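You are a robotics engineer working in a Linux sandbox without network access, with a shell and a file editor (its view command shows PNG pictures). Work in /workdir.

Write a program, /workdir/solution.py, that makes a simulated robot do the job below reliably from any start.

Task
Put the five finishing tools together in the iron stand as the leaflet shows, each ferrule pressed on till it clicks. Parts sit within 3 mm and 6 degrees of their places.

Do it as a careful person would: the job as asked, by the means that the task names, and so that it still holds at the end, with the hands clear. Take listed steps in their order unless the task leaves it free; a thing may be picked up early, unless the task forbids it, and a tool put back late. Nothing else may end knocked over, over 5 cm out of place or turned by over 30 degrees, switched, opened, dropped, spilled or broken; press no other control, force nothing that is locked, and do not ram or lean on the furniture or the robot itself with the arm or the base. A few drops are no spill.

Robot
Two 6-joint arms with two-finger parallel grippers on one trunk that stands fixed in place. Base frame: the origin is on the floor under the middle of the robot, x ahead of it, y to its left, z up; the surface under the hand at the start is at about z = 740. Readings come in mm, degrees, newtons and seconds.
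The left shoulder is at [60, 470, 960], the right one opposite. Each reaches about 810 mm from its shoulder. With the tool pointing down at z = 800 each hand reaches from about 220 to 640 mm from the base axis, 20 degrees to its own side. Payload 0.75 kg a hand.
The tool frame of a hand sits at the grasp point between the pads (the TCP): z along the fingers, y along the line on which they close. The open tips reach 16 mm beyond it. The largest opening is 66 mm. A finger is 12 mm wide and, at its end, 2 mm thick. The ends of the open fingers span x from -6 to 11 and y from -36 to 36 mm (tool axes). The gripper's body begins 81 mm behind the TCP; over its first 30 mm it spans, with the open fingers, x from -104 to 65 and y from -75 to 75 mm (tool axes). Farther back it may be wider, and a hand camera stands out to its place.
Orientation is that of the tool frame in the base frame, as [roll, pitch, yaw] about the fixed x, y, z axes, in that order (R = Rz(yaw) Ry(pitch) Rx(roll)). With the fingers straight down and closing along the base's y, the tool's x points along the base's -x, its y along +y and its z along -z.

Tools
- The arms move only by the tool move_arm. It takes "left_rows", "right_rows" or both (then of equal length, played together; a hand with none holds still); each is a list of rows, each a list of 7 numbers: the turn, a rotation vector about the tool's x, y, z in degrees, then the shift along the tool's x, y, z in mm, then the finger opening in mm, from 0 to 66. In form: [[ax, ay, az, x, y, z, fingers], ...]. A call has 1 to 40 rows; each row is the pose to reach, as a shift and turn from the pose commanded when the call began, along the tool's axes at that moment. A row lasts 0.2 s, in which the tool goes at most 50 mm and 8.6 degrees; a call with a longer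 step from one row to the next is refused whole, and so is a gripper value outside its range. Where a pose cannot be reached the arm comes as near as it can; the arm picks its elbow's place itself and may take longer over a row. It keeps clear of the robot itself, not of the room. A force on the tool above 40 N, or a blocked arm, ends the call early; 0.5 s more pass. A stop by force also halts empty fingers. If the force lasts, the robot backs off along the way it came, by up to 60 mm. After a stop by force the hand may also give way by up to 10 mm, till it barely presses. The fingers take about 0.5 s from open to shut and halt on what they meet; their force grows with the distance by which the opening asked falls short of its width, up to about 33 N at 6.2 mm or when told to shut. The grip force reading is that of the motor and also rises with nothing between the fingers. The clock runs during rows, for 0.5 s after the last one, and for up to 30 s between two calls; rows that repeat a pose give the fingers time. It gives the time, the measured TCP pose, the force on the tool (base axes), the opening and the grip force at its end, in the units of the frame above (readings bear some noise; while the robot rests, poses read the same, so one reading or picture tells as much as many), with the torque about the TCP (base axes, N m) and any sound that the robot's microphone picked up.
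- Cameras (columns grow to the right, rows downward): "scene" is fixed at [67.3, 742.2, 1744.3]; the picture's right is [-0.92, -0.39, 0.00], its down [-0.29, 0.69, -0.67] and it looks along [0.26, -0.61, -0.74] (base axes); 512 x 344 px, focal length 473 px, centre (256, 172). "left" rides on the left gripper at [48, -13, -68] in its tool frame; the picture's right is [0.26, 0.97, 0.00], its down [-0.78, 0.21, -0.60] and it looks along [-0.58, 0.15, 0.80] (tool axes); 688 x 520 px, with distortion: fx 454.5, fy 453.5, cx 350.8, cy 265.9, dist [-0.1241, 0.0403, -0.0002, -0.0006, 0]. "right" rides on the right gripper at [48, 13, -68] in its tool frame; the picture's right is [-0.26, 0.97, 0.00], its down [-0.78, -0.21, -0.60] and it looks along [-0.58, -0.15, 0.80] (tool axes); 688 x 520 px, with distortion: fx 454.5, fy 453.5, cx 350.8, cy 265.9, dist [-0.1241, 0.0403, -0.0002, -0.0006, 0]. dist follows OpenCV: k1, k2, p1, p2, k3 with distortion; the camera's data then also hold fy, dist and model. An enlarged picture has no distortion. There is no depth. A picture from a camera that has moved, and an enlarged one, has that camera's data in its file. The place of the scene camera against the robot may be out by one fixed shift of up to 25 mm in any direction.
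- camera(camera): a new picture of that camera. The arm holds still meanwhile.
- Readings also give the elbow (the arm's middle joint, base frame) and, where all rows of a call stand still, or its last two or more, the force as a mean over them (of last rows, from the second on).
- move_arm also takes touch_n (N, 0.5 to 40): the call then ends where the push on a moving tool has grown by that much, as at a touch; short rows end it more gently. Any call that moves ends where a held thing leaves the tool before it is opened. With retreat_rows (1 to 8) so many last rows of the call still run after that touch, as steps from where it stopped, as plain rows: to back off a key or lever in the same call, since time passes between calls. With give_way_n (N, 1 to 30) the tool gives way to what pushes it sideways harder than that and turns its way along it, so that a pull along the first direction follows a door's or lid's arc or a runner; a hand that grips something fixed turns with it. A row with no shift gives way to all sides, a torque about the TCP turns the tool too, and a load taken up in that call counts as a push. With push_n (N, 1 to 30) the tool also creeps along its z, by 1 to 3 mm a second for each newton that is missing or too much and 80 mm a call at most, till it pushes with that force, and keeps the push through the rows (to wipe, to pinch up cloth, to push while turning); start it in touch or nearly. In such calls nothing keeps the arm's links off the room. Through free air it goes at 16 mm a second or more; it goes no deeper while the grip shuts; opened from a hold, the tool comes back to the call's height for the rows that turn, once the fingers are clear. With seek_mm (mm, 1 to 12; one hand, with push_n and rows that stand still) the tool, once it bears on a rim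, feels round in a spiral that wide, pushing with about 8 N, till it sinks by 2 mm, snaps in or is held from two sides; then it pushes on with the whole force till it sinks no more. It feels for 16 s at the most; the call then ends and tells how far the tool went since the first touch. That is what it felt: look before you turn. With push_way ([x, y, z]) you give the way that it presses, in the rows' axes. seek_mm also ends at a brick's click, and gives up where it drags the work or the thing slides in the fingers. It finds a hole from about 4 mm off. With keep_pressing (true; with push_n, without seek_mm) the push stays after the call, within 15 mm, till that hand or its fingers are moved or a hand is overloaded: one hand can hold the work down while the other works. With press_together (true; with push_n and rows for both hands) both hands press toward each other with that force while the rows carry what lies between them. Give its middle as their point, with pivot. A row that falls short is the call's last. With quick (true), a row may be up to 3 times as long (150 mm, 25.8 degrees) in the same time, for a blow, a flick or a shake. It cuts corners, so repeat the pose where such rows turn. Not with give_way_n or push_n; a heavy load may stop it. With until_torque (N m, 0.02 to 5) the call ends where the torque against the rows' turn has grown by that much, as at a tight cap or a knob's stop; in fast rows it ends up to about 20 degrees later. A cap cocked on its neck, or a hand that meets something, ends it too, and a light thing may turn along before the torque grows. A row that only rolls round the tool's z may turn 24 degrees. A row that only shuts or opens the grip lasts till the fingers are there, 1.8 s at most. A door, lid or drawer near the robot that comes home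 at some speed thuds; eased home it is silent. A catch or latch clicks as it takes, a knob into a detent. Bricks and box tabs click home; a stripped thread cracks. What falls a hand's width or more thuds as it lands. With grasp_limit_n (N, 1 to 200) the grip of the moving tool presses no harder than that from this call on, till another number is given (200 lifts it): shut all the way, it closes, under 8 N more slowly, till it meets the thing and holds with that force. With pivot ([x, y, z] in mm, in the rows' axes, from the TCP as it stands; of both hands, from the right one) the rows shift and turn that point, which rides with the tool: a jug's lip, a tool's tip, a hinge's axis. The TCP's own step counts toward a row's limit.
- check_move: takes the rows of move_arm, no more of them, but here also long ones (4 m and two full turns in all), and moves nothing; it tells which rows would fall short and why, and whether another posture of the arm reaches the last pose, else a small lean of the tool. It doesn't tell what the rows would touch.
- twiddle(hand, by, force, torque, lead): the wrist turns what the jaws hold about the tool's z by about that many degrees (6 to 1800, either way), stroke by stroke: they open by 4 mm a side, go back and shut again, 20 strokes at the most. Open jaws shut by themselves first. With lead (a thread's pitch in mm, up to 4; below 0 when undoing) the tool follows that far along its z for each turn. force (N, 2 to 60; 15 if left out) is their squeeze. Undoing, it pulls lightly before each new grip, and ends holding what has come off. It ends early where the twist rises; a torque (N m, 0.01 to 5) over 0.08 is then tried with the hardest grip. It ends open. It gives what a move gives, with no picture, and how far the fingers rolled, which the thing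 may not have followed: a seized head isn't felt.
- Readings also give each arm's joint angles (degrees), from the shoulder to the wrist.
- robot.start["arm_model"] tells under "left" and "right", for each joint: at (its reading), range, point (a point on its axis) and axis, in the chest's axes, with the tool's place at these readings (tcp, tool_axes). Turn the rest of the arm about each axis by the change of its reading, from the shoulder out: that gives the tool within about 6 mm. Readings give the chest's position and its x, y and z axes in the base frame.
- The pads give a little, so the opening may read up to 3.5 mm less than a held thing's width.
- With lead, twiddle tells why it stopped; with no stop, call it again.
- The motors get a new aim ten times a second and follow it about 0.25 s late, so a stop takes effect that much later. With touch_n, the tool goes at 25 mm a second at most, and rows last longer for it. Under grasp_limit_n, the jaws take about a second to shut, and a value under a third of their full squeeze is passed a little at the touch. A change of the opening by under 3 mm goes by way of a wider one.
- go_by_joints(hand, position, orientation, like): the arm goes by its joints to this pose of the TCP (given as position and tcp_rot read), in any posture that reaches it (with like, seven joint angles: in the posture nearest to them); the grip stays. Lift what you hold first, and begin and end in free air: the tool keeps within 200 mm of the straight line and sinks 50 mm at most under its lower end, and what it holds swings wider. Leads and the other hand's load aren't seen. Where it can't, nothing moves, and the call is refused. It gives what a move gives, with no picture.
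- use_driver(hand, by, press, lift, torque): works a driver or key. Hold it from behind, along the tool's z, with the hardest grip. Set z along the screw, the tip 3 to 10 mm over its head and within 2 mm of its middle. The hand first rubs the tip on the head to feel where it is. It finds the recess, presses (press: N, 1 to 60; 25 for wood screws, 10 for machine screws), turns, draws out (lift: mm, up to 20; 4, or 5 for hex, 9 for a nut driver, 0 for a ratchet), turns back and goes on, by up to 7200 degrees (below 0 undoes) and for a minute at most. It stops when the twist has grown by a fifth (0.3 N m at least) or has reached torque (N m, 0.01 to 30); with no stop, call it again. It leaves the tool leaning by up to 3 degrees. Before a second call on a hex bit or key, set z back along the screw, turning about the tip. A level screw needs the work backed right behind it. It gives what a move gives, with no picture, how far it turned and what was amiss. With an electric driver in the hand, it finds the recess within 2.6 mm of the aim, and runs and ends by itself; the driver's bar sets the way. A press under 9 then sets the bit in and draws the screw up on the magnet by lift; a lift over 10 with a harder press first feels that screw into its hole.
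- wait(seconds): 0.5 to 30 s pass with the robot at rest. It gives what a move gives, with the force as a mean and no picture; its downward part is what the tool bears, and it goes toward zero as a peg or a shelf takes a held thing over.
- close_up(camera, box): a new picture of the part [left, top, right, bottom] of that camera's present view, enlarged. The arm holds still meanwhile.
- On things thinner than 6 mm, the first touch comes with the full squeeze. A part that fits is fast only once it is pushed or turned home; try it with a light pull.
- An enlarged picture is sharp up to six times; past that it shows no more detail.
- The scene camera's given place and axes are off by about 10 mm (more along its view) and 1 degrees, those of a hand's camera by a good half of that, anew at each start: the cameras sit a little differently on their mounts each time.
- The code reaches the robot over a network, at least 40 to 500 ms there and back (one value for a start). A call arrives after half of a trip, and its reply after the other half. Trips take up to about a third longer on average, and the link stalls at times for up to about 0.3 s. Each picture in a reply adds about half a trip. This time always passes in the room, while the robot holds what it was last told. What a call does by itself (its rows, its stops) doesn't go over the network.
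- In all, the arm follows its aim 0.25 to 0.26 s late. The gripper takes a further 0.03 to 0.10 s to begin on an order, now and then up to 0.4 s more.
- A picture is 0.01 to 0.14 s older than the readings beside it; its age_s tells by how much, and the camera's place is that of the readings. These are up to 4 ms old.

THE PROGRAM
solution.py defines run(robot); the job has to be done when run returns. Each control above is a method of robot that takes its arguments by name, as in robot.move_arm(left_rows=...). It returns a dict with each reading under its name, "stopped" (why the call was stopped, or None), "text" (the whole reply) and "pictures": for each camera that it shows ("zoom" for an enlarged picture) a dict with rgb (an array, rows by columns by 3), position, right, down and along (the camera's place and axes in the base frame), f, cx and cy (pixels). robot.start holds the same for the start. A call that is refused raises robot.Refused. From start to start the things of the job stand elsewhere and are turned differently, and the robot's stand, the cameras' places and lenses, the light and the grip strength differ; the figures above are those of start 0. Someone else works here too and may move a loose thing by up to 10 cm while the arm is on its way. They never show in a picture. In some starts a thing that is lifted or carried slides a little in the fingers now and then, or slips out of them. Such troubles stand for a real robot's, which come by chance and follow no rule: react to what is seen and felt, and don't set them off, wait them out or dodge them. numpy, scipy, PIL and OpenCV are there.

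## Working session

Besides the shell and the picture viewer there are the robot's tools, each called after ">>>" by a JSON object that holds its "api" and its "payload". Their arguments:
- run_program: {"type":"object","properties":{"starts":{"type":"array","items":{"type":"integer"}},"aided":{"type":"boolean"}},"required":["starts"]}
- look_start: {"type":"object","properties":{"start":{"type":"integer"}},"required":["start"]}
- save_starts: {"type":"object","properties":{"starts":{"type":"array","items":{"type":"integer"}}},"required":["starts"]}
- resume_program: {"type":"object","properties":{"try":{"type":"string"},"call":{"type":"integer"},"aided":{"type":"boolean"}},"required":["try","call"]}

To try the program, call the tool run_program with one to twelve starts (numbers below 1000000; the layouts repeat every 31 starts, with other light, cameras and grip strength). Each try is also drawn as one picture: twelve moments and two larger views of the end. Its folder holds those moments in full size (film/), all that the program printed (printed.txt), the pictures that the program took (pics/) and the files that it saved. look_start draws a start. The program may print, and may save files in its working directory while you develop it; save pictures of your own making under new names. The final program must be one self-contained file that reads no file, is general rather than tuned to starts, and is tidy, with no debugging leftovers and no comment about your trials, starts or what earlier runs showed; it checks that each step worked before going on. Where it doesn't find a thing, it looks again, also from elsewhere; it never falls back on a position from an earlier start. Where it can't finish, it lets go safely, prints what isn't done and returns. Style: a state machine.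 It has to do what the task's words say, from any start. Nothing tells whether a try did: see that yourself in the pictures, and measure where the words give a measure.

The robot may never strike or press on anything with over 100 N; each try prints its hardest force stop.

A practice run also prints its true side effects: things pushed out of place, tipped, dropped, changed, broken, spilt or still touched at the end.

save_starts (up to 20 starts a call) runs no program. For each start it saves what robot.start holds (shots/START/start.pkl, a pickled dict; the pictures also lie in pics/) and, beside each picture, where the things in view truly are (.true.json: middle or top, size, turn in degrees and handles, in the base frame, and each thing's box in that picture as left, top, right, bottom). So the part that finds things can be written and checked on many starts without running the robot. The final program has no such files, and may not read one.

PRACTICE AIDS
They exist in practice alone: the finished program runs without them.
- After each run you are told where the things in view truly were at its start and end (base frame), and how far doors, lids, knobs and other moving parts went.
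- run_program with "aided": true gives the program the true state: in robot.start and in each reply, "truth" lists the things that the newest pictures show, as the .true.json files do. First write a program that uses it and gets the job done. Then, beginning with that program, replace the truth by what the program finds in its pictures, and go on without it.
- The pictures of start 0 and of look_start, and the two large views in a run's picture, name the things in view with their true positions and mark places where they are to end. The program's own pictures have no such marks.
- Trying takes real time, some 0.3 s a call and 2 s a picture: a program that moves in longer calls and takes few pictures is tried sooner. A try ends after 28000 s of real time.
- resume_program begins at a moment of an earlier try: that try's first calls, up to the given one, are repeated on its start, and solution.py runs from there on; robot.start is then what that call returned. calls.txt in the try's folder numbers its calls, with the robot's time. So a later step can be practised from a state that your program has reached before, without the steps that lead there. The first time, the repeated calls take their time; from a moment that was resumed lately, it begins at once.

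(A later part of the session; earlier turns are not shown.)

```bash
cd /workdir && cat src/d_arm.py; cat dev/devlog.py
```

```text
# ---------------------------------------------------------------------------------------------------------------------
# The arms: waist, shoulder, elbow, forearm roll, wrist and tool roll
# ---------------------------------------------------------------------------------------------------------------------

SHOULDERS = {"left": (60, 470, 960), "right": (60, -470, 960)}
UPPER_ARM, FOREARM, HAND = (59.55, 0, 300), 300.0, 199.73
JOINTS = [(2, (0, 0, 0)), (1, (0, 0, 0)), (1, UPPER_ARM), (2, (0, 0, FOREARM)), (1, (0, 0, 0)), (2, (0, 0, HAND))]
LOWEST = np.array([-130, -70, 20, -173, 6, -173]) * DEG
HIGHEST = np.array([130, 71, 160, 173, 123, 173]) * DEG
PLAY = np.array([0.3, 0.75, 0.42, 0.15, 0.17, 0.25]) * DEG          # how far friction lets each joint trail its aim
SCATTER = np.array([0.08, 0.12, 0.25, 0.08, 0.05, 0.1]) * DEG       # how much more a joint misses when it is driven
SAG = np.array([[0, 0, 0], [1.0, 0.5, 0.2], [0, 0.7, 0.15], [0, 0, 2.3], [0, 0, 0.7], [0, 0, 0]]) * DEG
OPEN = 66.0


def links(base, q):
    frames = [base]
    for k, (axis, origin) in enumerate(JOINTS):
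        frames.append(frames[-1] @ spin(axis, q[..., k], origin))
    return frames[1:]


def joints_for(base, T):
    """The joint angles that put the tool at one pose or at each of many; NaN where that is too far."""
    T = inv(base) @ T
    wrist = T[..., :3, 3] - HAND * T[..., :3, 2]
    upper, crank = norm(UPPER_ARM), np.arctan2(UPPER_ARM[0], UPPER_ARM[2])
    cosine = (norm(wrist) ** 2 - upper ** 2 - FOREARM ** 2) / (2 * upper * FOREARM)
    bend = np.arccos(np.where(abs(cosine) <= 1, cosine, np.nan))
    waist = np.arctan2(wrist[..., 1], wrist[..., 0])
    lean = np.arctan2(norm(wrist[..., :2]), wrist[..., 2])
    lean = lean - np.arctan2(FOREARM * np.sin(bend), upper + FOREARM * cosine)
    M = spin(1, -lean - bend) @ spin(2, -waist) @ T
    return np.stack([waist, lean - crank, bend + crank, np.arctan2(M[..., 1, 2], M[..., 0, 2]),
                     np.arccos(np.clip(M[..., 2, 2], -1, 1)), np.arctan2(M[..., 2, 1], -M[..., 2, 0])], -1)


def within_limits(q, margin=0.0):
    return ((q > LOWEST + margin) & (q < HIGHEST - margin)).all(-1)


def jacobian(frames):
    """How each joint nudges the tool."""
    axes = np.array([frame[:3, axis] for frame, (axis, _) in zip(frames, JOINTS)])
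    levers = np.array([frames[-1][:3, 3] - frame[:3, 3] for frame in frames])
    return np.c_[np.cross(axes, levers), axes].T


def sag(q):
    """How far gravity pulls each joint off its aim."""
    frames = links(np.eye(4), q)
    spans = np.diff([frames[k][..., :3, 3] for k in (1, 2, 3, 5)], axis=0) / FOREARM
    axes = np.stack([frame[..., :3, axis] for frame, (axis, _) in zip(frames, JOINTS)])
    return np.einsum("js,j...x,s...x->...j", SAG, axes, np.cross(UP, spans))


class Arm:
    """Drives one arm to joint readings. A joint trails its aim by its sag, by its play and by a rest that is learnt."""

    def __init__(self, robot, side):
        self.robot, self.side = robot, side
        self.base = pose(None, SHOULDERS[side])
        self.signs = np.array([-1, 1, 1, -1, 1, -1] if side == "left" else [1] * 6)
        self.aim = None                     # the commanded tool pose
        self.way = np.zeros(6)              # which way each joint was last driven
        self.trim = np.zeros(6)
        self.opening = OPEN
        self.clicks = 0
        self.read(robot.start)

    def read(self, reply):
        value = lambda name: np.array(reply[f"{self.side}_{name}"], float)
        coarse = np.delete(value("joint angles"), 2) * self.signs * DEG
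        frames = links(self.base, coarse)
        tool = pose(Rotation.from_euler("xyz", value("tcp_rot") * DEG).as_matrix(), value("position"))
        weights = np.repeat([1 / 0.06, 1 / (0.06 * DEG)], 3)
        A = np.r_[jacobian(frames) * weights[:, None], np.eye(6) / (0.03 * DEG)]
        self.q = coarse + np.linalg.lstsq(A, np.r_[gap(frames[-1], tool) * weights, np.zeros(6)], rcond=None)[0]
        self.width = float(value("grip_width"))
        self.clicks += any(sound in reply["text"] for sound in ("snap", "click"))

    def aim_for(self, q, way):
        return links(self.base, q - sag(q) - self.trim + PLAY * way)[-1]

    def jump(self, q):
        """Goes by the robot's own joint move, after which the commanded pose is known."""
        aim = self.aim_for(q, 0)
        like = np.insert(q * self.signs / DEG, 2, 0)
        angles = Rotation.from_matrix(aim[:3, :3]).as_euler("xyz", degrees=True)
        self.read(self.robot.go_by_joints(hand=self.side, position=aim[:3, 3].tolist(), orientation=angles.tolist(),
                                          like=like.tolist()))
        self.aim = aim

    def send(self, aims, opening=None):
        """Commands tool poses, one a row. Tells whether all of them ran."""
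        self.opening = self.opening if opening is None else float(opening)
        rows = [[*(rotvec(T[:3, :3]) / DEG), *T[:3, 3], self.opening] for T in inv(self.aim) @ np.array(aims)]
        reply = self.robot.move_arm(**{f"{self.side}_rows": np.round(rows, 4).tolist()})
        self.aim = aims[-1]
        self.read(reply)
        return not reply["stopped"]

    def follow(self, legs, pace=32.0):
        """Runs along legs, each a list of joint waypoints, at most so many mm a row and slower at each leg's ends."""
        aims, before = [], self.q
        for leg in legs:
            path = np.r_[[before], leg]
            fine = np.concatenate([np.linspace(a, b, 8, endpoint=False) for a, b in zip(path, path[1:])] + [path[-1:]])
            tools = links(self.base, fine)[-1]
            strides = [max(norm(s[:3]), 260 * norm(s[3:]), 1e-6) for s in map(gap, tools, tools[1:])]
            marks = np.r_[0, np.cumsum(strides)]
            count = int(marks[-1] / pace) + 1
            speeds = np.ones(1) if marks[-1] < pace / 3 else np.r_[0.3, 0.7, np.ones(count - 1), 0.6, 0.2]
            for q in np.array([np.interp(np.cumsum(speeds) / speeds.sum() * marks[-1], marks, c) for c in fine.T]).T:
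                self.way = np.where(abs(q - before) > 0.02 * DEG, np.sign(q - before), self.way)
                aims.append(self.aim_for(q, self.way))
                before = q
        aims = spaced(self.aim, aims) + aims[-1:]
        done = all(self.send(aims[k:k + 40]) for k in range(0, len(aims), 40)) and abs(self.q - before).max() < 6 * DEG
        self.learn(before, 0.5 * done)
        return done

    def nudge(self, change, free=True):
        """Turns some joints a little; the others are aimed at the middle of their play, where they stay put."""
        goal = self.q + change
        self.way = np.sign(change)
        done = self.send(spaced(self.aim, [self.aim_for(goal, self.way)]))
        self.learn(goal, 0.25 * (done and free))
        return done

    def learn(self, goal, share):
        self.trim = np.clip(self.trim + share * (self.q - goal), -1.0 * DEG, 1.0 * DEG)

    def set_fingers(self, opening):
        """Moves the fingers while the arm rests in the middle of its play."""
        return self.nudge(np.zeros(6), False) and self.send([self.aim] * 2, opening)

    def regain(self, shift):
        """After a stop the commanded pose is not known: gets clear by a shift (tool axes) and commands it anew."""
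        self.read(self.robot.move_arm(**{f"{self.side}_rows": [[0, 0, 0, *map(float, shift), self.opening]] * 2}))
        self.jump(self.q)


def cheapest_change(J, error):
    """The joint change that best removes a weighted error, counting the scatter of each joint that is driven."""
    options = []
    for chosen in itertools.product((0, 1), repeat=6):
        A = J * chosen
        change = np.linalg.solve(A.T @ A + np.eye(6) / (3 * DEG) ** 2, A.T @ error) * chosen
        options.append((norm(error - A @ change) ** 2 + ((A * SCATTER) ** 2).sum(), change))
    return min(options[1:], key=lambda option: option[0])[1]


def spaced(start, aims):
    """The aims, with more between them where a row would be too long."""
    result = []
    for a, b in zip([start, *aims], aims):
        step = gap(a, b)
        count = int(max(norm(step[:3]) / 48, norm(step[3:]) / (8.3 * DEG))) + 1
        result += [nudged(a, step * k / count) for k in range(1, count + 1)]
    return result
# ---- development logger ----
import pickle as _pk, time as _tm, traceback as _tb, os as _os, resource as _rs
cv2.setNumThreads(1)
np.set_printoptions(precision=1,suppress=True,linewidth=200,floatmode='fixed')
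_LOG=[None]; _N=[0,0,0.0]; _U=np.array([1,1,1,DEG,DEG,DEG]); _T0=[0]; _F=[None]; _CAP=float(open("/workdir/tmp/CAP").read())*60; _CALLS=3200
class _Out(BaseException): pass
def _log(*a):
    if _LOG[0] is None: _LOG[0]=open('log.txt','w')
    print(f'[{_N[0]} t{_N[2]:.0f} c{_tm.process_time():.0f}]',*a,file=_LOG[0],flush=True)
class _P(_pk.Pickler):
    def persistent_id(s,o):
        if isinstance(o,Kind) and o.name!='fingers': return ('kind',o.name)
        if isinstance(o,type) and o.__module__==__name__: return ('class',o.__name__)
        if isinstance(o,Chart): return ('chart',0)
        if isinstance(o,Picture): return ('lens',0)
        if isinstance(o,_Spy): return ('robot',0)
class _Spy:
    def __init__(s,r): s.r=r; s.start=r.start; s.Refused=r.Refused; _T0[0]=_now()
    def __getattr__(s,n):
        def f(**k):
            _N[0]+=1
            if _N[0]>_CALLS or _now()-_T0[0]>_CAP or _os.path.exists('/workdir/tmp/STOP'): raise _Out()
            try: r=getattr(s.r,n)(**k)
            except s.Refused as e: _log('REFUSED',n,str(e)[:200]); raise
            _N[2]=r.get('time',_N[2]); _F[0]=r
            if r.get('stopped'): _log('STOPPED',str(r['stopped'])[:150])
            if 'heard' in r['text']: _log('HEARD',r['text'][r['text'].index('heard'):].split('\n')[0][:80])
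            return r
        return f
def _wrap(cls,name,before=None,after=None):
    old=getattr(cls,name)
    def new(s,*a,**k):
        if before: before(s,*a,**k)
        try: r=old(s,*a,**k)
        except Mishap as e:
            if not hasattr(e,'told'): e.told=1; _log('MISHAP',name,e)
            raise
        if after: after(s,r,*a,**k)
        return r
    new.__name__=name; setattr(cls,name,new)
def _snap(w,hand,data):
    _N[1]+=1; _os.makedirs('snap',exist_ok=True); w._before={t:t.pose for t in w.things}
    d={k:v for k,v in data.items() if k!='rgb'}; d['png']=cv2.imencode('.png',np.ascontiguousarray(data['rgb']))[1]
    with open(f'snap/{_N[1]}.pkl','wb') as f: _P(f).dump((w,hand,d))
    if getattr(w,'_chart',None)!=id(w.chart):
        w._chart=id(w.chart); np.savez_compressed('chart.npz',clutter=w.chart.clutter,wall=w.chart.wall.astype(np.float16))
def _short(t): return (t.colour or t.kind.name)[:4]+('*' if t.holder else '^' if t.fitted else '')
def _dig(w,sh,hand,data):
    _log(f' pic{_N[1]}','wide' if sh.picture.dist.any() else 'zoom',hand.side[0],' '.join(f'{_short(t)}:'+(f'{f.agreement:.2f}/{norm((t.pose-w._before[t])[:3,3]):.1f}' if f else 'x%d'%t.misses) for t,f in sh.fits.items() if f or t.misses or t.holder))
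    del w._before
_wrap(World,'digest',_snap,_dig)
_wrap(World,'forget',lambda w,t:_log('  forget',t.name,t.middle))
_wrap(Belief,'add',lambda b,t,c:isinstance(t,Thing) and _log('  new',t.name,t.middle,f'tilt {np.arccos(np.clip(t.pose[2,2],-1,1))/DEG:.0f}'))
_wrap(World,'identify',None,lambda w,r,sh,h:_log('  ident',h.name,h.middle,h.close_looks,'|',' '.join(f'{v:.1f}' for v in h.likeness.values())))
def _part(j): return j.part.name+str(j.part.middle) if j.part else ''
for _n in 'begin survey find_stand search choose weigh_up relay fit doubt_stand seat release check mend review recover finish'.split():
    _wrap(Job,_n,lambda j,_n=_n:_log(_n.upper(),j.slot and slot_name(*j.slot) if _n in('fit','mend') else [slot_name(*s) for s in j.missing()] if _n=='search' else f'depth {j.depth():.1f}' if _n in('seat','release') else ''))
def _g(g): return f'lean {np.arccos(-g[2,2])/DEG:.0f}{"f" if g[2,0]>0 else ""} cant {np.arcsin(g[2,1])/DEG:.0f}'
_wrap(Job,'pick_up',lambda j:_log('PICK',_part(j),j.pick.hand.side,f'cost {j.pick.cost:.1f} w{j.pick.width:.0f}',_g(j.pick.grasp),'slot' if j.slot else 'FETCH'))
_wrap(Job,'shove',lambda j:_log('SHOVE',_part(j),j.pick.hand.side,f'cost {j.pick.cost:.1f}',j.pick.stroke,'->',apply(j.pick.result,j.part.kind.shape.middle)))
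_wrap(Job,'choose_turn',None,lambda j,r:_log(f'  turn cost {r:.1f}',_g(inv(j.hand.load.local)),'pinch at',apply(inv(j.hand.load.local),PINCH)))
def _off(j,s):
    o=inv(j.planned_place(*s))@j.fitted[s].pose; f=s[0].fold
    return f'{o[:3,3]} tilt {np.arccos(min(o[2,2],1))/DEG:.1f}'+(f' yaw {wrap(heading(o[:2,0]),2*np.pi/f)/DEG:.1f}' if f else '')
_wrap(Job,'fault',None,lambda j,r,s:_log('  fault',slot_name(*s),r,_off(j,s)))
_wrap(Worker,'steer',lambda j,*a:setattr(j,'_n',_N[0]),lambda j,r,T,p,w,n:n>4 and _log('  steer',f'{excess(w@j.miss(T,p)):.1f}',_N[0]-j._n,j.miss(T,p)/_U))
_wrap(Worker,'press',None,lambda j,r,T,s,t:_log(f'  press {s:.1f} went {r:.1f}',j.miss(T,j.hand.load.local[:3,3])/_U,'F',np.array(_F[0][j.hand.side+'_ft_force'])))
_wrap(Worker,'travel',None,lambda j,r,q,*a:abs(j.hand.q-q).max()>2*DEG and _log('  travel miss',(j.hand.q-q)/DEG,q/DEG))
_wrap(Worker,'grip',None,lambda j,r,*a:_log('  width',j.hand.width))
_wrap(Worker,'set_down',lambda j,T:_log('  set down',T[:3,3]))
_J=[None]; _NU=[None]
def _nudge(h,r,change,free=True):
    j=_J[0]
    if not free and h.load and j.turn is not None and change[1] and not change[[0,2,3,4,5]].any() and sys._getframe(2).f_code.co_name=='enter':
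        _log('  dip' if change[1]>0 else '  lift',(j.part.pose-j.goal())[:3,3]-j.part.kind.depth*UP)
    if _NU[0] is None: _NU[0]=open('nudges.txt','w')
    print(_N[0],h.side[0],int(free),*np.round(np.r_[h._q0,change,h.q-h._q0,h.trim]/DEG,3),file=_NU[0],flush=True)
import sys
_wrap(Arm,'nudge',lambda h,*a:setattr(h,'_q0',h.q),_nudge)
def run(robot):
    try: _J[0]=Job(_Spy(robot)); _J[0].run()
    except _Out: _log('CAPPED')
    except Exception: _log('CRASH',_tb.format_exc())
    _log('END',f'real {(_now()-_T0[0])/60:.0f} min, rss {_rs.getrusage(0).ru_maxrss/1000:.0f} MB')
```

```bash
cd /workdir && awk '$1>=460 && $1<=485' runs/041_start187/nudges.txt | python -c "
import sys,numpy as np
np.set_printoptions(precision=2,suppress=True,linewidth=220,floatmode='fixed')
for l in sys.stdin:
    a=l.split(); v=np.array(a[3:],float).reshape(4,6); print(a[0],a[1],a[2],'q',v[0].round(0),'\n     want',v[1],'got',v[2],'trim',v[3])
"; awk '$1>=427 && $1<=432' runs/041_start187/nudges.txt | python -c "
import sys,numpy as np
np.set_printoptions(precision=2,suppress=True,linewidth=220,floatmode='fixed')
for l in sys.stdin:
    a=l.split(); v=np.array(a[3:],float).reshape(4,6); print(a[0],a[1],a[2],'q',v[0].round(0),'\n     want',v[1],'got',v[2],'trim',v[3])
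"
```

```text
460 r 1 q [  53.00   66.00   25.00   -5.00   52.00 -160.00] 
     want [ 0.00  0.20  0.00 -0.17 -0.16  0.14] got [-0.00  0.28 -0.37 -0.20 -0.11  0.30] trim [ 0.06  0.18 -0.11 -0.03 -0.08 -0.01]
461 r 1 q [  53.00   66.00   25.00   -5.00   52.00 -160.00] 
     want [0.00 0.00 0.00 0.00 0.22 0.16] got [-0.00 -0.15 -0.70 -0.11  1.03  0.20] trim [ 0.06  0.14 -0.29 -0.06  0.12  0.00]
462 r 1 q [  53.00   66.00   24.00   -6.00   53.00 -160.00] 
     want [ 0.00  0.55  0.00  0.26 -0.30 -0.14] got [-0.01  0.51  0.83  0.10 -1.47 -0.11] trim [ 0.06  0.13 -0.08 -0.10 -0.17  0.01]
463 r 1 q [  53.00   66.00   25.00   -6.00   51.00 -160.00] 
     want [ 0.00 -0.34  0.00  0.14  0.56 -0.10] got [ 0.04 -0.11 -1.15  0.31  1.25 -0.19] trim [ 0.07  0.19 -0.37 -0.06  0.00 -0.01]
464 r 1 q [  53.00   66.00   24.00   -5.00   53.00 -160.00] 
     want [ 0.00  0.31  0.00 -0.20  0.14  0.00] got [-0.01 -0.32  1.81 -0.31 -0.67 -0.02] trim [ 0.06  0.03  0.08 -0.08 -0.20 -0.02]
465 r 1 q [  53.00   66.00   26.00   -6.00   52.00 -160.00] 
     want [ 0.00 -0.21  0.00  0.00 -0.48  0.00] got [-0.00 -0.20  0.11 -0.07 -1.00 -0.07] trim [ 0.06  0.03  0.11 -0.10 -0.33 -0.03]
466 r 1 q [  53.00   66.00   26.00   -6.00   51.00 -160.00] 
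     want [0.00 0.00 0.00 0.00 0.41 0.21] got [-0.00 -0.37 -0.09 -0.20  0.40  0.29] trim [ 0.06 -0.06  0.09 -0.15 -0.34 -0.02]
467 r 1 q [  53.00   65.00   26.00   -6.00   51.00 -160.00] 
     want [0.00 0.35 0.00 0.26 0.10 0.00] got [-0.02  0.61 -0.30  0.29  0.59  0.01] trim [ 0.06  0.00  0.01 -0.14 -0.21 -0.01]
468 r 1 q [  53.00   66.00   25.00   -6.00   52.00 -160.00] 
     want [ 0.00  0.00  0.00  0.00 -0.33  0.13] got [ 0.02  0.26 -0.13 -0.01 -0.61  0.39] trim [ 0.06  0.07 -0.02 -0.15 -0.28  0.05]
469 r 1 q [  53.00   66.00   25.00   -6.00   51.00 -159.00] 
     want [ 0.00 -0.31  0.00  0.00  0.41 -0.14] got [ 0.00 -0.19 -1.08 -0.09  1.13 -0.11] trim [ 0.06  0.10 -0.29 -0.17 -0.10  0.06]
470 r 0 q [  53.00   66.00   24.00   -6.00   52.00 -159.00] 
     want [0.00 0.95 0.00 0.00 0.00 0.00] got [ 0.01  0.61  0.29 -0.09 -0.32  0.01] trim [ 0.06  0.10 -0.29 -0.17 -0.10  0.06]
471 r 0 q [  53.00   67.00   25.00   -6.00   52.00 -159.00] 
     want [ 0.00  0.31  0.00  0.00 -0.21  0.00] got [ 0.01  0.42  0.20 -0.01 -0.81 -0.01] trim [ 0.06  0.10 -0.29 -0.17 -0.10  0.06]
472 r 0 q [  53.00   67.00   25.00   -6.00   51.00 -159.00] 
     want [0.00 0.37 0.00 0.11 0.11 0.00] got [ 0.01 -0.28 -0.42  0.22  0.82  0.00] trim [ 0.06  0.10 -0.29 -0.17 -0.10  0.06]
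473 r 0 q [  53.00   67.00   24.00   -5.00   52.00 -159.00] 
     want [ 0.00  0.59  0.00  0.00 -0.21 -0.13] got [-0.02 -0.05 -0.59  0.19 -0.22 -0.40] trim [ 0.06  0.10 -0.29 -0.17 -0.10  0.06]
474 r 0 q [  53.00   67.00   24.00   -5.00   52.00 -160.00] 
     want [ 0.00  0.60  0.00 -0.08  0.63  0.00] got [ 0.01  0.01  0.60 -0.29 -0.19  0.11] trim [ 0.06  0.10 -0.29 -0.17 -0.10  0.06]
475 r 0 q [  53.00   67.00   24.00   -6.00   52.00 -160.00] 
     want [0.00 0.69 0.00 0.00 0.12 0.30] got [ 0.01  0.24 -0.21 -0.20 -0.58  0.30] trim [ 0.06  0.10 -0.29 -0.17 -0.10  0.06]
476 r 0 q [  53.00   67.00   24.00   -6.00   51.00 -159.00] 
     want [0.00 0.72 0.00 0.24 0.75 0.00] got [-0.00 -0.40  0.20  0.58  1.00  0.00] trim [ 0.06  0.10 -0.29 -0.17 -0.10  0.06]
477 r 0 q [  53.00   67.00   24.00   -5.00   52.00 -159.00] 
     want [ 0.00  1.12  0.00 -0.36 -0.44  0.00] got [-0.01 -0.03 -0.58 -0.17 -0.12  0.01] trim [ 0.06  0.10 -0.29 -0.17 -0.10  0.06]
478 r 0 q [  53.00   67.00   24.00   -5.00   52.00 -159.00] 
     want [0.00 0.00 0.00 0.00 0.00 0.00] got [ 0.01 -0.74 -0.84 -0.02  0.77  0.10] trim [ 0.06  0.10 -0.29 -0.17 -0.10  0.06]
483 r 1 q [  52.00   65.00   24.00    1.00   53.00 -170.00] 
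     want [ 0.00  0.36  0.00  0.28  0.29 -0.09] got [-0.03 -0.00  1.49  0.67 -0.42 -0.33] trim [ 0.04 -0.09  0.12 -0.03 -0.36  0.03]
484 r 1 q [  51.00   65.00   25.00    1.00   52.00 -170.00] 
     want [ 0.00 -0.33  0.00 -0.28 -0.33  0.00] got [ 0.02 -0.84  0.16 -0.28 -0.42  0.02] trim [ 0.04 -0.22  0.16 -0.03 -0.38  0.04]
430 l 1 q [-37.00  64.00  42.00   7.00  65.00 146.00] 
     want [ 0.00  0.54  0.00  0.17 -1.09 -0.04] got [ 0.03  0.01  0.09  0.00 -1.52  0.00] trim [-0.03 -0.46  0.21  0.29 -0.27  0.02]
431 l 1 q [-37.00  64.00  42.00   7.00  64.00 146.00] 
     want [0.00 0.49 0.00 0.10 0.33 0.00] got [-0.01  0.12 -0.27  0.21  0.82  0.00] trim [-0.03 -0.55  0.15  0.32 -0.14  0.02]
```

```bash
cd /workdir && cat src/i_plan.py
```

```text
# ---------------------------------------------------------------------------------------------------------------------
# Planning: free room, postures, grasps and paths
# ---------------------------------------------------------------------------------------------------------------------

PARKED = np.array([0, -15, 105, 0, 90, 0]) * DEG
WITHDRAWN = {side: np.r_[waist * DEG, PARKED[1:]] for side, waist in (("left", -55), ("right", 55))}
BACK_OFF = 55.0
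RELAY_COST, HOPELESS = 8.0, 85.0
NO_FIT = np.full((2, 12, 2, len(HEADINGS)), np.inf)


def cell_of(spots):
    cells = np.clip((spots - MAP_CORNER + 0.5).astype(int), 0, np.array(MAP_SIZE) - 1)
    return cells[..., 0] * MAP_SIZE[1] + cells[..., 1]


class Obstacles:
    """The table, the leaning leaflets behind it and everything on it, as upright prisms."""

    def __init__(self, things, chart):
        self.wall = chart.wall
        heights = np.zeros(MAP_SIZE, np.uint8)
        pieces = [apply(thing.pose, piece) for thing in things for piece in thing.kind.shape.pieces]
        for piece in sorted(pieces, key=lambda piece: piece[:, 2].max()):
            outline = cv2.convexHull(np.round((piece[:, :2] - MAP_CORNER)[:, ::-1] * 8).astype(np.int32))
            top = LEVELS[np.searchsorted(LEVELS[:-1], piece[:, 2].max() - TABLE - 0.7)]
            cv2.fillConvexPoly(heights, outline, int(top), cv2.LINE_8, 3)
        heights = np.maximum(heights, chart.clutter)
        self.levels = np.intersect1d(LEVELS, np.flatnonzero(np.bincount(heights.ravel()))).astype(np.float32)
        self.gaps = np.zeros((heights.size, len(self.levels)), np.float16)
        for k, top in enumerate(self.levels):
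            self.gaps[:, k] = signed_distance(heights >= top).ravel()

    def distance(self, points):
        height = points[..., 2] - TABLE
        result = 0.97 * self.wall.ravel()[cell_of(points[..., :2] - height[..., None] * [0.24, 0])].astype(float)
        low = height < self.levels.max(initial=-100) + 80
        if low.any():
            aside = self.gaps[cell_of(points[low][:, :2])].astype(np.float32)
            above = height[low][:, None].astype(np.float32) - self.levels
            outside = np.sqrt((np.maximum(aside, 0) ** 2 + np.maximum(above, 0) ** 2).min(1))
            result[low] = np.minimum(result[low], outside + np.maximum(aside, above).min(1, initial=0))
        return result

    def room(self, tools, balls):
        """How much room is left round balls (x, y, z, radius) that ride with the tool, at each tool pose."""
        return (self.distance(apply(tools, balls[:, :3])) - balls[:, 3]).min(-1)


def headroom(tools, balls):
    """The same for the table."""
    return (tools[..., 2, :3] @ balls[:, :3].T + tools[..., 2, 3:] - balls[:, 3]).min(-1) - TABLE


def load_balls(kind, local):
    """Balls that enclose a part held at a pose in the tool's frame."""
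    corners = np.concatenate([step for piece in kind.shape.pieces
                              for step in np.linspace(piece, np.roll(piece, 1, 0), 7)])
    points = corners[np.unique(np.round(corners / 4), axis=0, return_index=True)[1]]
    middle = np.linspace(corners[:, 2].min(), corners[:, 2].max(), 9)[1:-1]
    radius = kind.width / 2
    return np.r_[np.c_[apply(local, points), np.zeros(len(points))],
                 np.c_[apply(local, middle[:, None] * UP), np.full(len(middle), radius)]]


def strain(q):
    """The cost of postures near a joint's limit, near full stretch or near a straight wrist."""
    inside = np.minimum(q - LOWEST, HIGHEST - q) / DEG
    cost = (np.maximum(0, 1 - inside / [15, 7, 30, 25, 25, 15]) ** 2).sum(-1) * 3 + 0.15 * abs(q[..., 3])
    return np.where((inside > 2).all(-1), cost, np.inf)


def backed(tools, distance):
    return tools @ pose(None, (0, 0, -distance))


def reach_cost(hand, obstacles, tools, opening, least):
    """The cost of bringing the fingers to each tool pose: posture and room, there and on the way in."""
    low = headroom(tools, gripper_balls(max(opening - 7, 0)))
    cost = np.where(low > -1.3, strain(hand.joints(tools)) + 2 * np.exp(-np.maximum(low, -2) / 1.2), np.inf)
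    able = np.isfinite(cost)
    others = [strain(hand.joints(T)) for T in (backed(tools[able], BACK_OFF), shifted(tools[able], 35 * UP))]
    cost[able] += 0.2 * sum(others)
    room = np.full(cost.shape, np.inf)
    balls = gripper_balls(opening)
    for distance in (0, 10, 22, 37, BACK_OFF):
        able = np.isfinite(cost) & (room > least)
        room[able] = np.minimum(room[able], obstacles.room(backed(tools[able], distance), balls) + 0.01 * distance)
    tightness = 6 * np.exp(-np.maximum(room, 0.5) / 1.5) + 12 * np.maximum(0.5 - room, 0)
    return np.where(room > least, cost + tightness, np.inf)


def gripping_cost(hand, obstacles, tools, width, least):
    """The same for gripping, with fingers that do not point upward; closing out of level costs extra."""
    able = (tools[..., 2, 2] < 0.15) & (abs(tools[..., 2, 1]) < 0.72)
    cost = np.full(able.shape, np.inf)
    cost[able] = reach_cost(hand, obstacles, tools[able], width + 6, least) + 10 * tools[able][:, 2, 1] ** 2
    return cost


def blindness(hand, kind, grasps):
    """The cost of a poor view of a held part's lower end. That of a handle is hidden when seen along its axis;
    the other parts need a finer aim, which suffers when it is seen across the axis."""
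    cameras = grasps @ hand.mount
    across = 1 - unit(apply(grasps, PINCH) - cameras[..., :3, 3])[..., 2] ** 2
    pixels = hand.lens.project(inv(cameras)[..., :3, 3])
    unseen = np.clip(1 - np.minimum(pixels, hand.lens.size - pixels).min(-1) / 55, 0, 1)
    return 12 * unseen + (1.5 * np.exp(-across / 0.03) if kind is HANDLE else 2.5 * across)


def fitting_costs(hand, obstacles, kind, goal):
    """The cost of fitting a part with each of its listed grasps, at the best of the turns that look alike."""
    cost = gripping_cost(hand, obstacles, goal @ kind.grasps, kind.width, 0.5) + blindness(hand, kind, kind.grasps)
    step = len(HEADINGS) // kind.fold if kind.fold else 1
    return np.min([np.roll(cost, k, -1) for k in range(0, len(HEADINGS), step)], axis=0) + kind.fouling


def aversion(part, tools):
    """The cost of tool poses that are turned much like those at which a part could not be taken."""
    return sum(4 * np.exp(6 * (np.trace(inv(failed) @ tools, axis1=1, axis2=2) - 4)) for failed in part.failed_grips)


def restable(kind, grasps):
    """Whether a part that is held so can be set down without the gripper meeting the table."""
    rests = np.concatenate([alike(kind, rest)[::1 if kind.fold else 4] for rest in kind.rests[:-1]])
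    return headroom(rests[:, None] @ grasps, gripper_balls(kind.width - 1)).max(0) > -1.3


class Pick:
    """The best grasp of a part, counting what it then costs to fit it or to set it down again.
    It is sought at random, and in a tight place ever more closely round the best finds."""

    def __init__(self, hands, obstacles, part, fits=NO_FIT, count=3000):
        self.cost, self.hand, self.obstacles, self.part = np.inf, None, obstacles, part
        relay_cost = RELAY_COST + 4 * part.relays
        for hand, fit in zip(hands, fits):
            self.search(hand, part.kind, fit, relay_cost, count)
        for hand, fit in zip(hands, NO_FIT):
            if part.kind.name in HEADS and self.cost > relay_cost + 6:
                self.search(hand, TANGS[part.kind.name], fit, relay_cost + 5, count)

    def search(self, hand, kind, fit, relay_cost, count):
        T, chance = self.part.pose, np.random.default_rng(count)
        tilt, side = chance.uniform(0, 1.25, count), chance.normal(heading(T[:3, 3] - hand.base[:3, 3]), 0.8, count)
        way = (spin(2, side) @ spin(1, np.pi - tilt))[:, :3, 2] @ T[:3, :3]
        cant = chance.choice([0, 0, 0.3, 0.7], count) * chance.uniform(-1, 1, count)
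        roll = chance.integers(0, 2, count) * np.pi + cant
        angles = np.c_[np.arccos(-way[:, 2]), roll, np.arctan2(way[:, 1], way[:, 0])]
        for blur in np.array([12, 8, 5, 3, 1]) * DEG:
            best = self.best_of(angles, 2 * blur, hand, kind, fit, relay_cost)
            if self.cost < relay_cost + 2 or not len(best):
                break
            angles = chance.normal(best.repeat(60, 0), blur)

    def best_of(self, angles, apart, hand, kind, fit, relay_cost):
        """Keeps the best of some grasps, each given by its lean, roll and heading. Tells good ones that lie apart."""
        lean, roll, around = angles.T
        flip, cant = (np.cos(roll) < 0).astype(int), wrap(roll, np.pi)
        grasps = kind.grasp(lean, roll, around)
        tools, askew = self.part.pose @ grasps, abs(grasps[:, 2, 1])
        row = abs(lean[:, None] - kind.leans).argmin(1)
        onward = fit[row, flip, np.round(around / HEADINGS[1]).astype(int) % len(HEADINGS)] + 25 * abs(cant)
        relay = relay_cost + 3 * abs(lean - kind.natural_lean)
        direct = (abs(lean - kind.leans[row]) < 4 * DEG) & (onward < relay)
        onward = np.where(direct, onward, relay) + 10 * askew + aversion(self.part, tools)
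        able = (lean > kind.lean_range[0]) & (lean < kind.lean_range[1]) & (askew < kind.most_askew)
        spans, costs = kind.width + 3.5 * np.digitize(askew, [0.08, 0.3]), np.full(len(angles), np.inf)
        for span in np.unique(spans):
            some = np.flatnonzero(able & (spans == span) & (onward < min(self.cost, costs.min() + 3)))
            least = max(-10, 0.5 - self.cost / 12)
            costs[some] = gripping_cost(hand, self.obstacles, tools[some], span, least) + onward[some]
            some = some[costs[some].argsort()]
            some, costs[some[150:]] = some[:150], np.inf
            square = kind.grasp(lean[some], flip[some] * np.pi, around[some])
            costs[some[kind.fouls(square, kind.width + 0.8) | kind.fouls(grasps[some], span + 4)]] = np.inf
            costs[some] += 25 * ~(direct[some] | restable(kind, square))
        order = costs.argsort()
        k = order[0]
        if costs[k] < self.cost:
            self.cost, self.hand, self.grasp, self.width, self.span = costs[k], hand, grasps[k], kind.width, spans[k]
        best = order[np.sort(np.unique(np.round(angles[order] / apart), axis=0, return_index=True)[1])[:16]]
        return angles[best[np.isfinite(costs[best])]]


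class Shove:
    """The best of many random strokes of the shut fingers over the table that push a part to where it can be taken."""

    STEP, LONGEST, LIFT = 2.0, 80, 2.5

    def __init__(self, hands, obstacles, part, count=30000):
        self.cost, self.obstacles, self.part = np.inf, obstacles, part
        self.body = load_balls(part.kind, np.eye(4))
        outcomes = {}
        for hand in hands:
            for cost, tool, stroke, T in self.strokes(hand, count):
                key = (*np.round(apply(T, 30 * UP)[:2] / 8), round(heading((T @ inv(part.pose))[:2, 0]) / 0.25))
                cost -= 0.15 * min(obstacles.distance(apply(T, part.kind.grip * UP)[None])[0] - 45, 0)
                outcomes[key] = min(outcomes.get(key, (np.inf,)), (cost, hand, tool, stroke, T), key=lambda way: way[0])
        for cost, hand, tool, stroke, T in sorted(outcomes.values(), key=lambda way: way[0])[:150]:
            cost += 0.4 * self.scatter(tool, stroke) if cost + RELAY_COST < self.cost else np.inf
            if cost + RELAY_COST < self.cost:
                cost += min(Pick(hands, obstacles, Thing(part.kind, T), count=1500).cost, 30 - 0.1 * norm(stroke))
                if cost < self.cost:
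                    self.cost, self.hand, self.stroke, self.result = cost, hand, stroke, T
                    self.grasp = inv(part.pose) @ tool

    def starts(self, hand, count):
        """Tool poses just over the table beside the part, with their costs."""
        part, chance = self.part, np.random.default_rng(count)
        side = chance.normal(heading(part.middle - hand.base[:3, 3]), 0.7, count)
        tools = spin(2, side) @ spin(1, np.pi - chance.uniform(0, 1.1, count)) @ spin(2, chance.uniform(-3, 3, count))
        aside = chance.uniform(-1, 1, (count, 3)) * (part.kind.shape.radius + 15)
        tools[:, :3, 3] = part.middle + aside - tools[:, :3, :3] @ PINCH
        tools[:, 2, 3] += self.LIFT - headroom(tools, gripper_balls(0))
        depths = np.concatenate([self.contact(some, part.pose)[0] for some in np.array_split(tools, 30)])
        tools = tools[abs(depths + 7) < 4.5]
        for distance in (8, 18):
            tools = tools[self.contact(backed(tools, distance), part.pose)[0] < -2.5]
        costs = reach_cost(hand, self.obstacles, tools, 0, 1.0)
        chosen = np.flatnonzero(np.isfinite(costs))[:500]
        return tools[chosen], costs[chosen]

    def strokes(self, hand, count):
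        """Feasible strokes: the cost of each, the tool's pose at its start, its shift, and the part's pose after it."""
        part, body, obstacles = self.part, self.body, self.obstacles
        tools, costs = (np.repeat(each, 20, 0) for each in self.starts(hand, count))
        ways = np.tile(level(circle(1, 20), 0), (len(tools) // 20, 1))
        poses = np.tile(part.pose, (len(tools), 1, 1))
        able = np.flatnonzero((self.contact(tools, poses)[1] * ways).sum(1) > 0)
        tight = min(obstacles.room(part.pose, body), 0) - 3
        for length in np.arange(1, self.LONGEST / self.STEP + 1) * self.STEP:
            now = spin(2, np.zeros(len(able)), ways[able] * length) @ tools[able]
            depth, normal, point = self.contact(now, poses[able])
            poses[able] = self.pushed(poses[able], depth, normal, point, ways[able])
            fine = np.where(depth > 0, abs(normal[:, 2]) < 0.75, (depth > -1) | (length < 18))
            fine &= (obstacles.room(now, gripper_balls(0)) > 1) & (obstacles.room(poses[able], body) > tight)
            fine &= np.isfinite(strain(hand.joints(now)))
            for k in able[fine & (depth > 0)] if length % 6 == 0 else ():
                yield 0.2 * costs[k] + 0.02 * length, tools[k], ways[k] * length, poses[k].copy()
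            able = able[fine]

    def scatter(self, tool, stroke):
        """By how many mm the outcomes of a stroke differ if the part lies a little to one side or the other."""
        way, corners = unit(stroke), self.part.kind.shape.corners
        poses = np.array([shifted(self.part.pose, aside * np.cross(UP, way)) for aside in (-2.5, 2.5)])
        for length in np.arange(0, norm(stroke), self.STEP) + self.STEP:
            poses = self.pushed(poses, *self.contact(np.array([shifted(tool, way * length)] * 2), poses), way)
        return max(norm(apply(poses[0], corners) - apply(poses[1], corners)).max() - 8, 0)

    def contact(self, tools, poses):
        """How deep the shut fingers reach into the part's balls, and the normal and the place of that touch."""
        body = self.body
        centres = apply(inv(tools) @ poses, body[:, :3])
        beyond = centres @ SHUT_FINGERS[:, :3].T + SHUT_FINGERS[:, 3]
        depths = body[:, 3] - np.where(beyond.max(-1) > 0, norm(np.maximum(beyond, 0)), beyond.max(-1))
        rows, deepest = np.arange(len(tools)), depths.argmax(1)
        normals = unit(np.exp(np.minimum(beyond[rows, deepest], 20) / 1.5) @ SHUT_FINGERS[:, :3])
        points = centres[rows, deepest] - normals * body[deepest, 3:]
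        turned = lambda vectors: np.einsum("nij,nj->ni", tools[:, :3, :3], vectors)
        return depths[rows, deepest], turned(normals), turned(points) + tools[:, :3, 3]

    def pushed(self, poses, depths, normals, points, ways):
        """How the part slides and turns on the table as fingers that hardly slip push it out of their way."""
        kind = self.part.kind
        pivots = apply(poses, kind.shape.middle * (1.4 if kind.name in HEADS else 1))
        along = unit(unit(normals * [1, 1, 0]) + ways)
        moves = along * (np.maximum(depths, 0) / np.maximum((along * normals).sum(1), 0.5))[:, None]
        levers = np.cross(UP, points - pivots) / (0.7 * kind.shape.radius)
        turns = (levers * moves).sum(1) / (1 + norm(levers) ** 2)
        shifts = moves - levers * turns[:, None]
        return spin(2, turns / (0.7 * kind.shape.radius), pivots + shifts) @ spin(2, 0 * turns, -pivots) @ poses


def cheapest(cost, count):
    """A mask of the few lowest finite costs."""
    return np.isfinite(cost) & (cost <= np.partition(cost.ravel(), count - 1)[count - 1])


def free_spots(obstacles, count):
    """Places on the table, within reach of the hands, with room round them."""
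    spots = np.array([(x, y) for x in range(260, 500, 15) for y in range(-240, 300, 15)], float)
    room = obstacles.gaps[cell_of(spots), 0].astype(float)
    score = np.minimum(room, 60) - 0.03 * abs(spots[:, 1]) - 0.02 * abs(spots[:, 0] - 350)
    for k in range(count):
        spot = spots[score.argmax()]
        if k == 0 or score.max() > 20:
            yield spot
        score[norm(spots - spot) < 70] = 0


def resting_costs(hand, obstacles, kind, rests, grasps):
    """The cost of each grasp at each pose on the table, for each of the turns that look alike."""
    turns = alike(kind, np.eye(4))
    tools = rests[:, None, None] @ turns[:, None] @ grasps
    skew = abs(tools[..., 2, 1]) + (tools[..., 2, 2] > -0.2)
    able = skew < skew.min(1, keepdims=True) + 0.1
    able[:, np.arange(len(turns)) % 3 > 0] &= len(turns) < len(HEADINGS) or kind.name in HEADS
    cost = np.full(able.shape, np.inf)
    cost[able] = gripping_cost(hand, obstacles, tools[able], kind.width, 1.0)
    return cost


def lowest_pose(hand, obstacles, part):
    """The lowest pose over a free spot that a held part can be brought to, however it hangs in the fingers."""
    tools = np.array([spin(2, heading(spot - hand.base[:2, 3]) + side, (*spot, 0)) @ spin(1, tilt) @ spin(2, roll)
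                      for spot in free_spots(obstacles, 8) for side in (-0.6, 0, 0.6)
                      for tilt in np.arange(108, 205, 4) * DEG for roll in (0, np.pi)])
    tools[:, 2, 3] -= headroom(tools, np.r_[gripper_balls(hand.width), load_balls(part.kind, part.local)])
    poses = tools @ part.local
    heights = apply(poses, part.kind.shape.middle)[:, 2]
    return poses[(gripping_cost(hand, obstacles, tools, hand.width, 1.0) + 2 * heights).argmin()]


def plan_relay(hands, hand, now, later, kind, grasp, fits):
    """Where to set a held part down, so that a hand can fit it later: the cost, and the part's pose."""
    head = kind.name in HEADS
    rests = np.array([spin(2, turn, (*spot, 0)) @ rest for spot in free_spots(now, 8)
                      for rest in kind.rests[:-1] for turn in (HEADINGS[::3] if head else [0])])
    down = resting_costs(hand, now, kind, rests, grasp[None])[..., 0]
    able = np.isfinite(down.min(1))
    if not able.any():
        return np.inf, None
    rests, down = rests[able], down[able]
    tools = kind.rests[0] @ alike(kind, np.eye(4))[:, None, None, None] @ kind.grasps
    skew = (abs(tools[..., 2, 1]) + (tools[..., 2, 2] > -0.2)).min(0)
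    distinct = np.arange(len(HEADINGS)) < len(HEADINGS) // (kind.fold or len(HEADINGS))
    onward = np.full(len(rests), 20.0)
    for other, fit in zip(hands, fits):
        chosen = cheapest(np.where(distinct, fit + 10 * skew ** 2, np.inf), 6)
        cost = resting_costs(other, later, kind, rests, kind.grasps[chosen]).min(1) + fit[chosen]
        onward = np.minimum(onward, cost.min(1, initial=np.inf))
    best = (down.min(1) + onward).argmin()
    return down[best].min() + onward[best], alike(kind, rests[best])[down[best].argmin()]


def plan_view(hand, obstacles, point, distance, toward):
    """A posture from which the camera sees a point between the fingers, about along a direction; and its cost."""
    tilt, side, roll = np.meshgrid(np.arange(-32, 81, 8) * DEG, np.arange(-75, 76, 25) * DEG, np.arange(-2, 3) * 0.7)
    radial = heading(point - hand.base[:3, 3])
    tools = (spin(2, radial + side, point) @ spin(1, np.pi - tilt) @ spin(2, roll)).reshape(-1, 4, 4)
    eye = hand.mount[:3, 3]
    sight = unit(np.array([6, 0, 28]) - eye)
    tools = tools @ pose(None, -eye - distance * sight)
    q = hand.joints(tools)
    cost = 0.2 * strain(q) + 8 * (1 - tools[:, :3, :3] @ sight @ toward) + 0.1 * norm(q - hand.q)
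    able = np.isfinite(cost)
    balls = gripper_balls(OPEN)
    room = np.minimum(obstacles.room(tools[able], balls), headroom(tools[able], balls))
    cost[able] += np.where(room > 15, 0, np.inf)
    best = np.where(np.isfinite(cost), cost, np.inf).argmin()
    return q[best], cost[best] if np.isfinite(cost[best]) else np.inf


def plan_path(hand, obstacles, goal, balls):
    """Joint waypoints to a posture, as low as leaves room; near its ends the path may be as tight as they are."""
    def room(q):
        tools = hand.frames(q)[-1]
        return np.minimum(obstacles.room(tools, balls), headroom(tools, balls)), tools[..., :3, 3]

    ends = np.array([hand.q, goal])
    end_room, end_points = room(ends)

    def shortfall(a, b):
        left, points = room(np.linspace(a, b, int(abs(b - a) @ [55, 55, 40, 20, 20, 10]) + 3))
        wanted = (end_room - 2 + 0.12 * norm(points[:, None] - end_points)).min(1, initial=14)
        return max((wanted - left).max(), 0)

    def raised(q):
        T = hand.tool(q)
        inward = unit((hand.base - T)[:3, 3] * [1, 1, 0])
        steps = [(30, 0), (60, 0), (95, 0), (95, 50), (135, 0), (135, 60), (190, 60), (190, 140)]
        vias = [(up + back / 2, hand.joints(shifted(T, up * UP + back * inward))) for up, back in steps]
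        return [(0, q, 0)] + [(cost, via, shortfall(q, via)) for cost, via in vias if within_limits(via)]

    pairs = sorted(itertools.product(raised(hand.q), raised(goal)), key=lambda pair: pair[0][0] + pair[1][0])
    best = (np.inf, None)
    for detour in (0, 0.3, 0.6, 1):
        for (_, a, short_a), (_, b, short_b) in pairs[::-4 if detour else 1]:
            if max(short_a, short_b) < best[0]:
                middle = (a + b) / 2
                middle[1:5] += detour * (PARKED - middle)[1:5]
                path = [a, middle, b] if detour else [a, b]
                short = max(short_a, short_b, *map(shortfall, path, path[1:]))
                best = min(best, (short, [*path, goal]), key=lambda option: option[0])
                if short == 0:
                    return best[1]
    return best[1] if best[0] < 10 else None
```

```bash
cd /workdir && cat > tmp/elb.py <<'E'
import glob,numpy as np
rows=[]
for f in glob.glob('runs/0[234]*_start*/nudges.txt'):
    r=int(f.split('/')[1][:3])
    if r<25: continue
    for l in open(f):
        a=l.split()
        if len(a)==27 and a[2]=='1': rows.append(np.array(a[3:],float))
R=np.array(rows).reshape(-1,4,6); print(len(R))
e=R[:,2]-R[:,1]
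for lo,hi in [(20,24),(24,26),(26,28),(28,30),(30,33),(33,36),(36,40),(40,50),(50,70),(70,160)]:
    m=(R[:,0,2]>=lo)&(R[:,0,2]<hi)
    print(lo,hi,m.sum(),np.sqrt((e[m]**2).mean(0)).round(2))
print()
for lo,hi in [(30,50),(50,56),(56,60),(60,63),(63,66),(66,72)]:
    m=(R[:,0,1]>=lo)&(R[:,0,1]<hi)&(R[:,0,2]>33)
    print(lo,hi,m.sum(),np.sqrt((e[m]**2).mean(0)).round(2))
E
python tmp/elb.py
```

```text
13469
20 24 10 [0.01 0.37 1.14 0.19 0.57 0.11]
24 26 18 [0.02 0.32 0.75 0.13 0.65 0.12]
26 28 14 [0.01 0.17 0.58 0.26 0.34 0.32]
28 30 26 [0.03 0.29 0.55 0.14 0.47 0.11]
30 33 96 [0.04 0.21 0.43 0.22 0.39 0.18]
33 36 219 [0.02 0.21 0.37 0.15 0.36 0.15]
36 40 337 [0.03 0.22 0.31 0.18 0.38 0.16]
40 50 3609 [0.04 0.16 0.21 0.22 0.31 0.21]
50 70 4925 [0.05 0.13 0.14 0.22 0.25 0.21]
70 160 4213 [0.54 0.57 0.41 0.45 0.65 0.96]

30 50 5352 [0.07 0.28 0.3  0.4  0.56 0.83]
50 56 3607 [0.04 0.15 0.19 0.19 0.28 0.18]
56 60 1793 [0.04 0.15 0.2  0.26 0.28 0.25]
60 63 994 [0.06 0.14 0.19 0.29 0.28 0.28]
63 66 789 [0.08 0.14 0.2  0.24 0.31 0.23]
66 72 275 [0.06 0.17 0.26 0.26 0.36 0.24]
```

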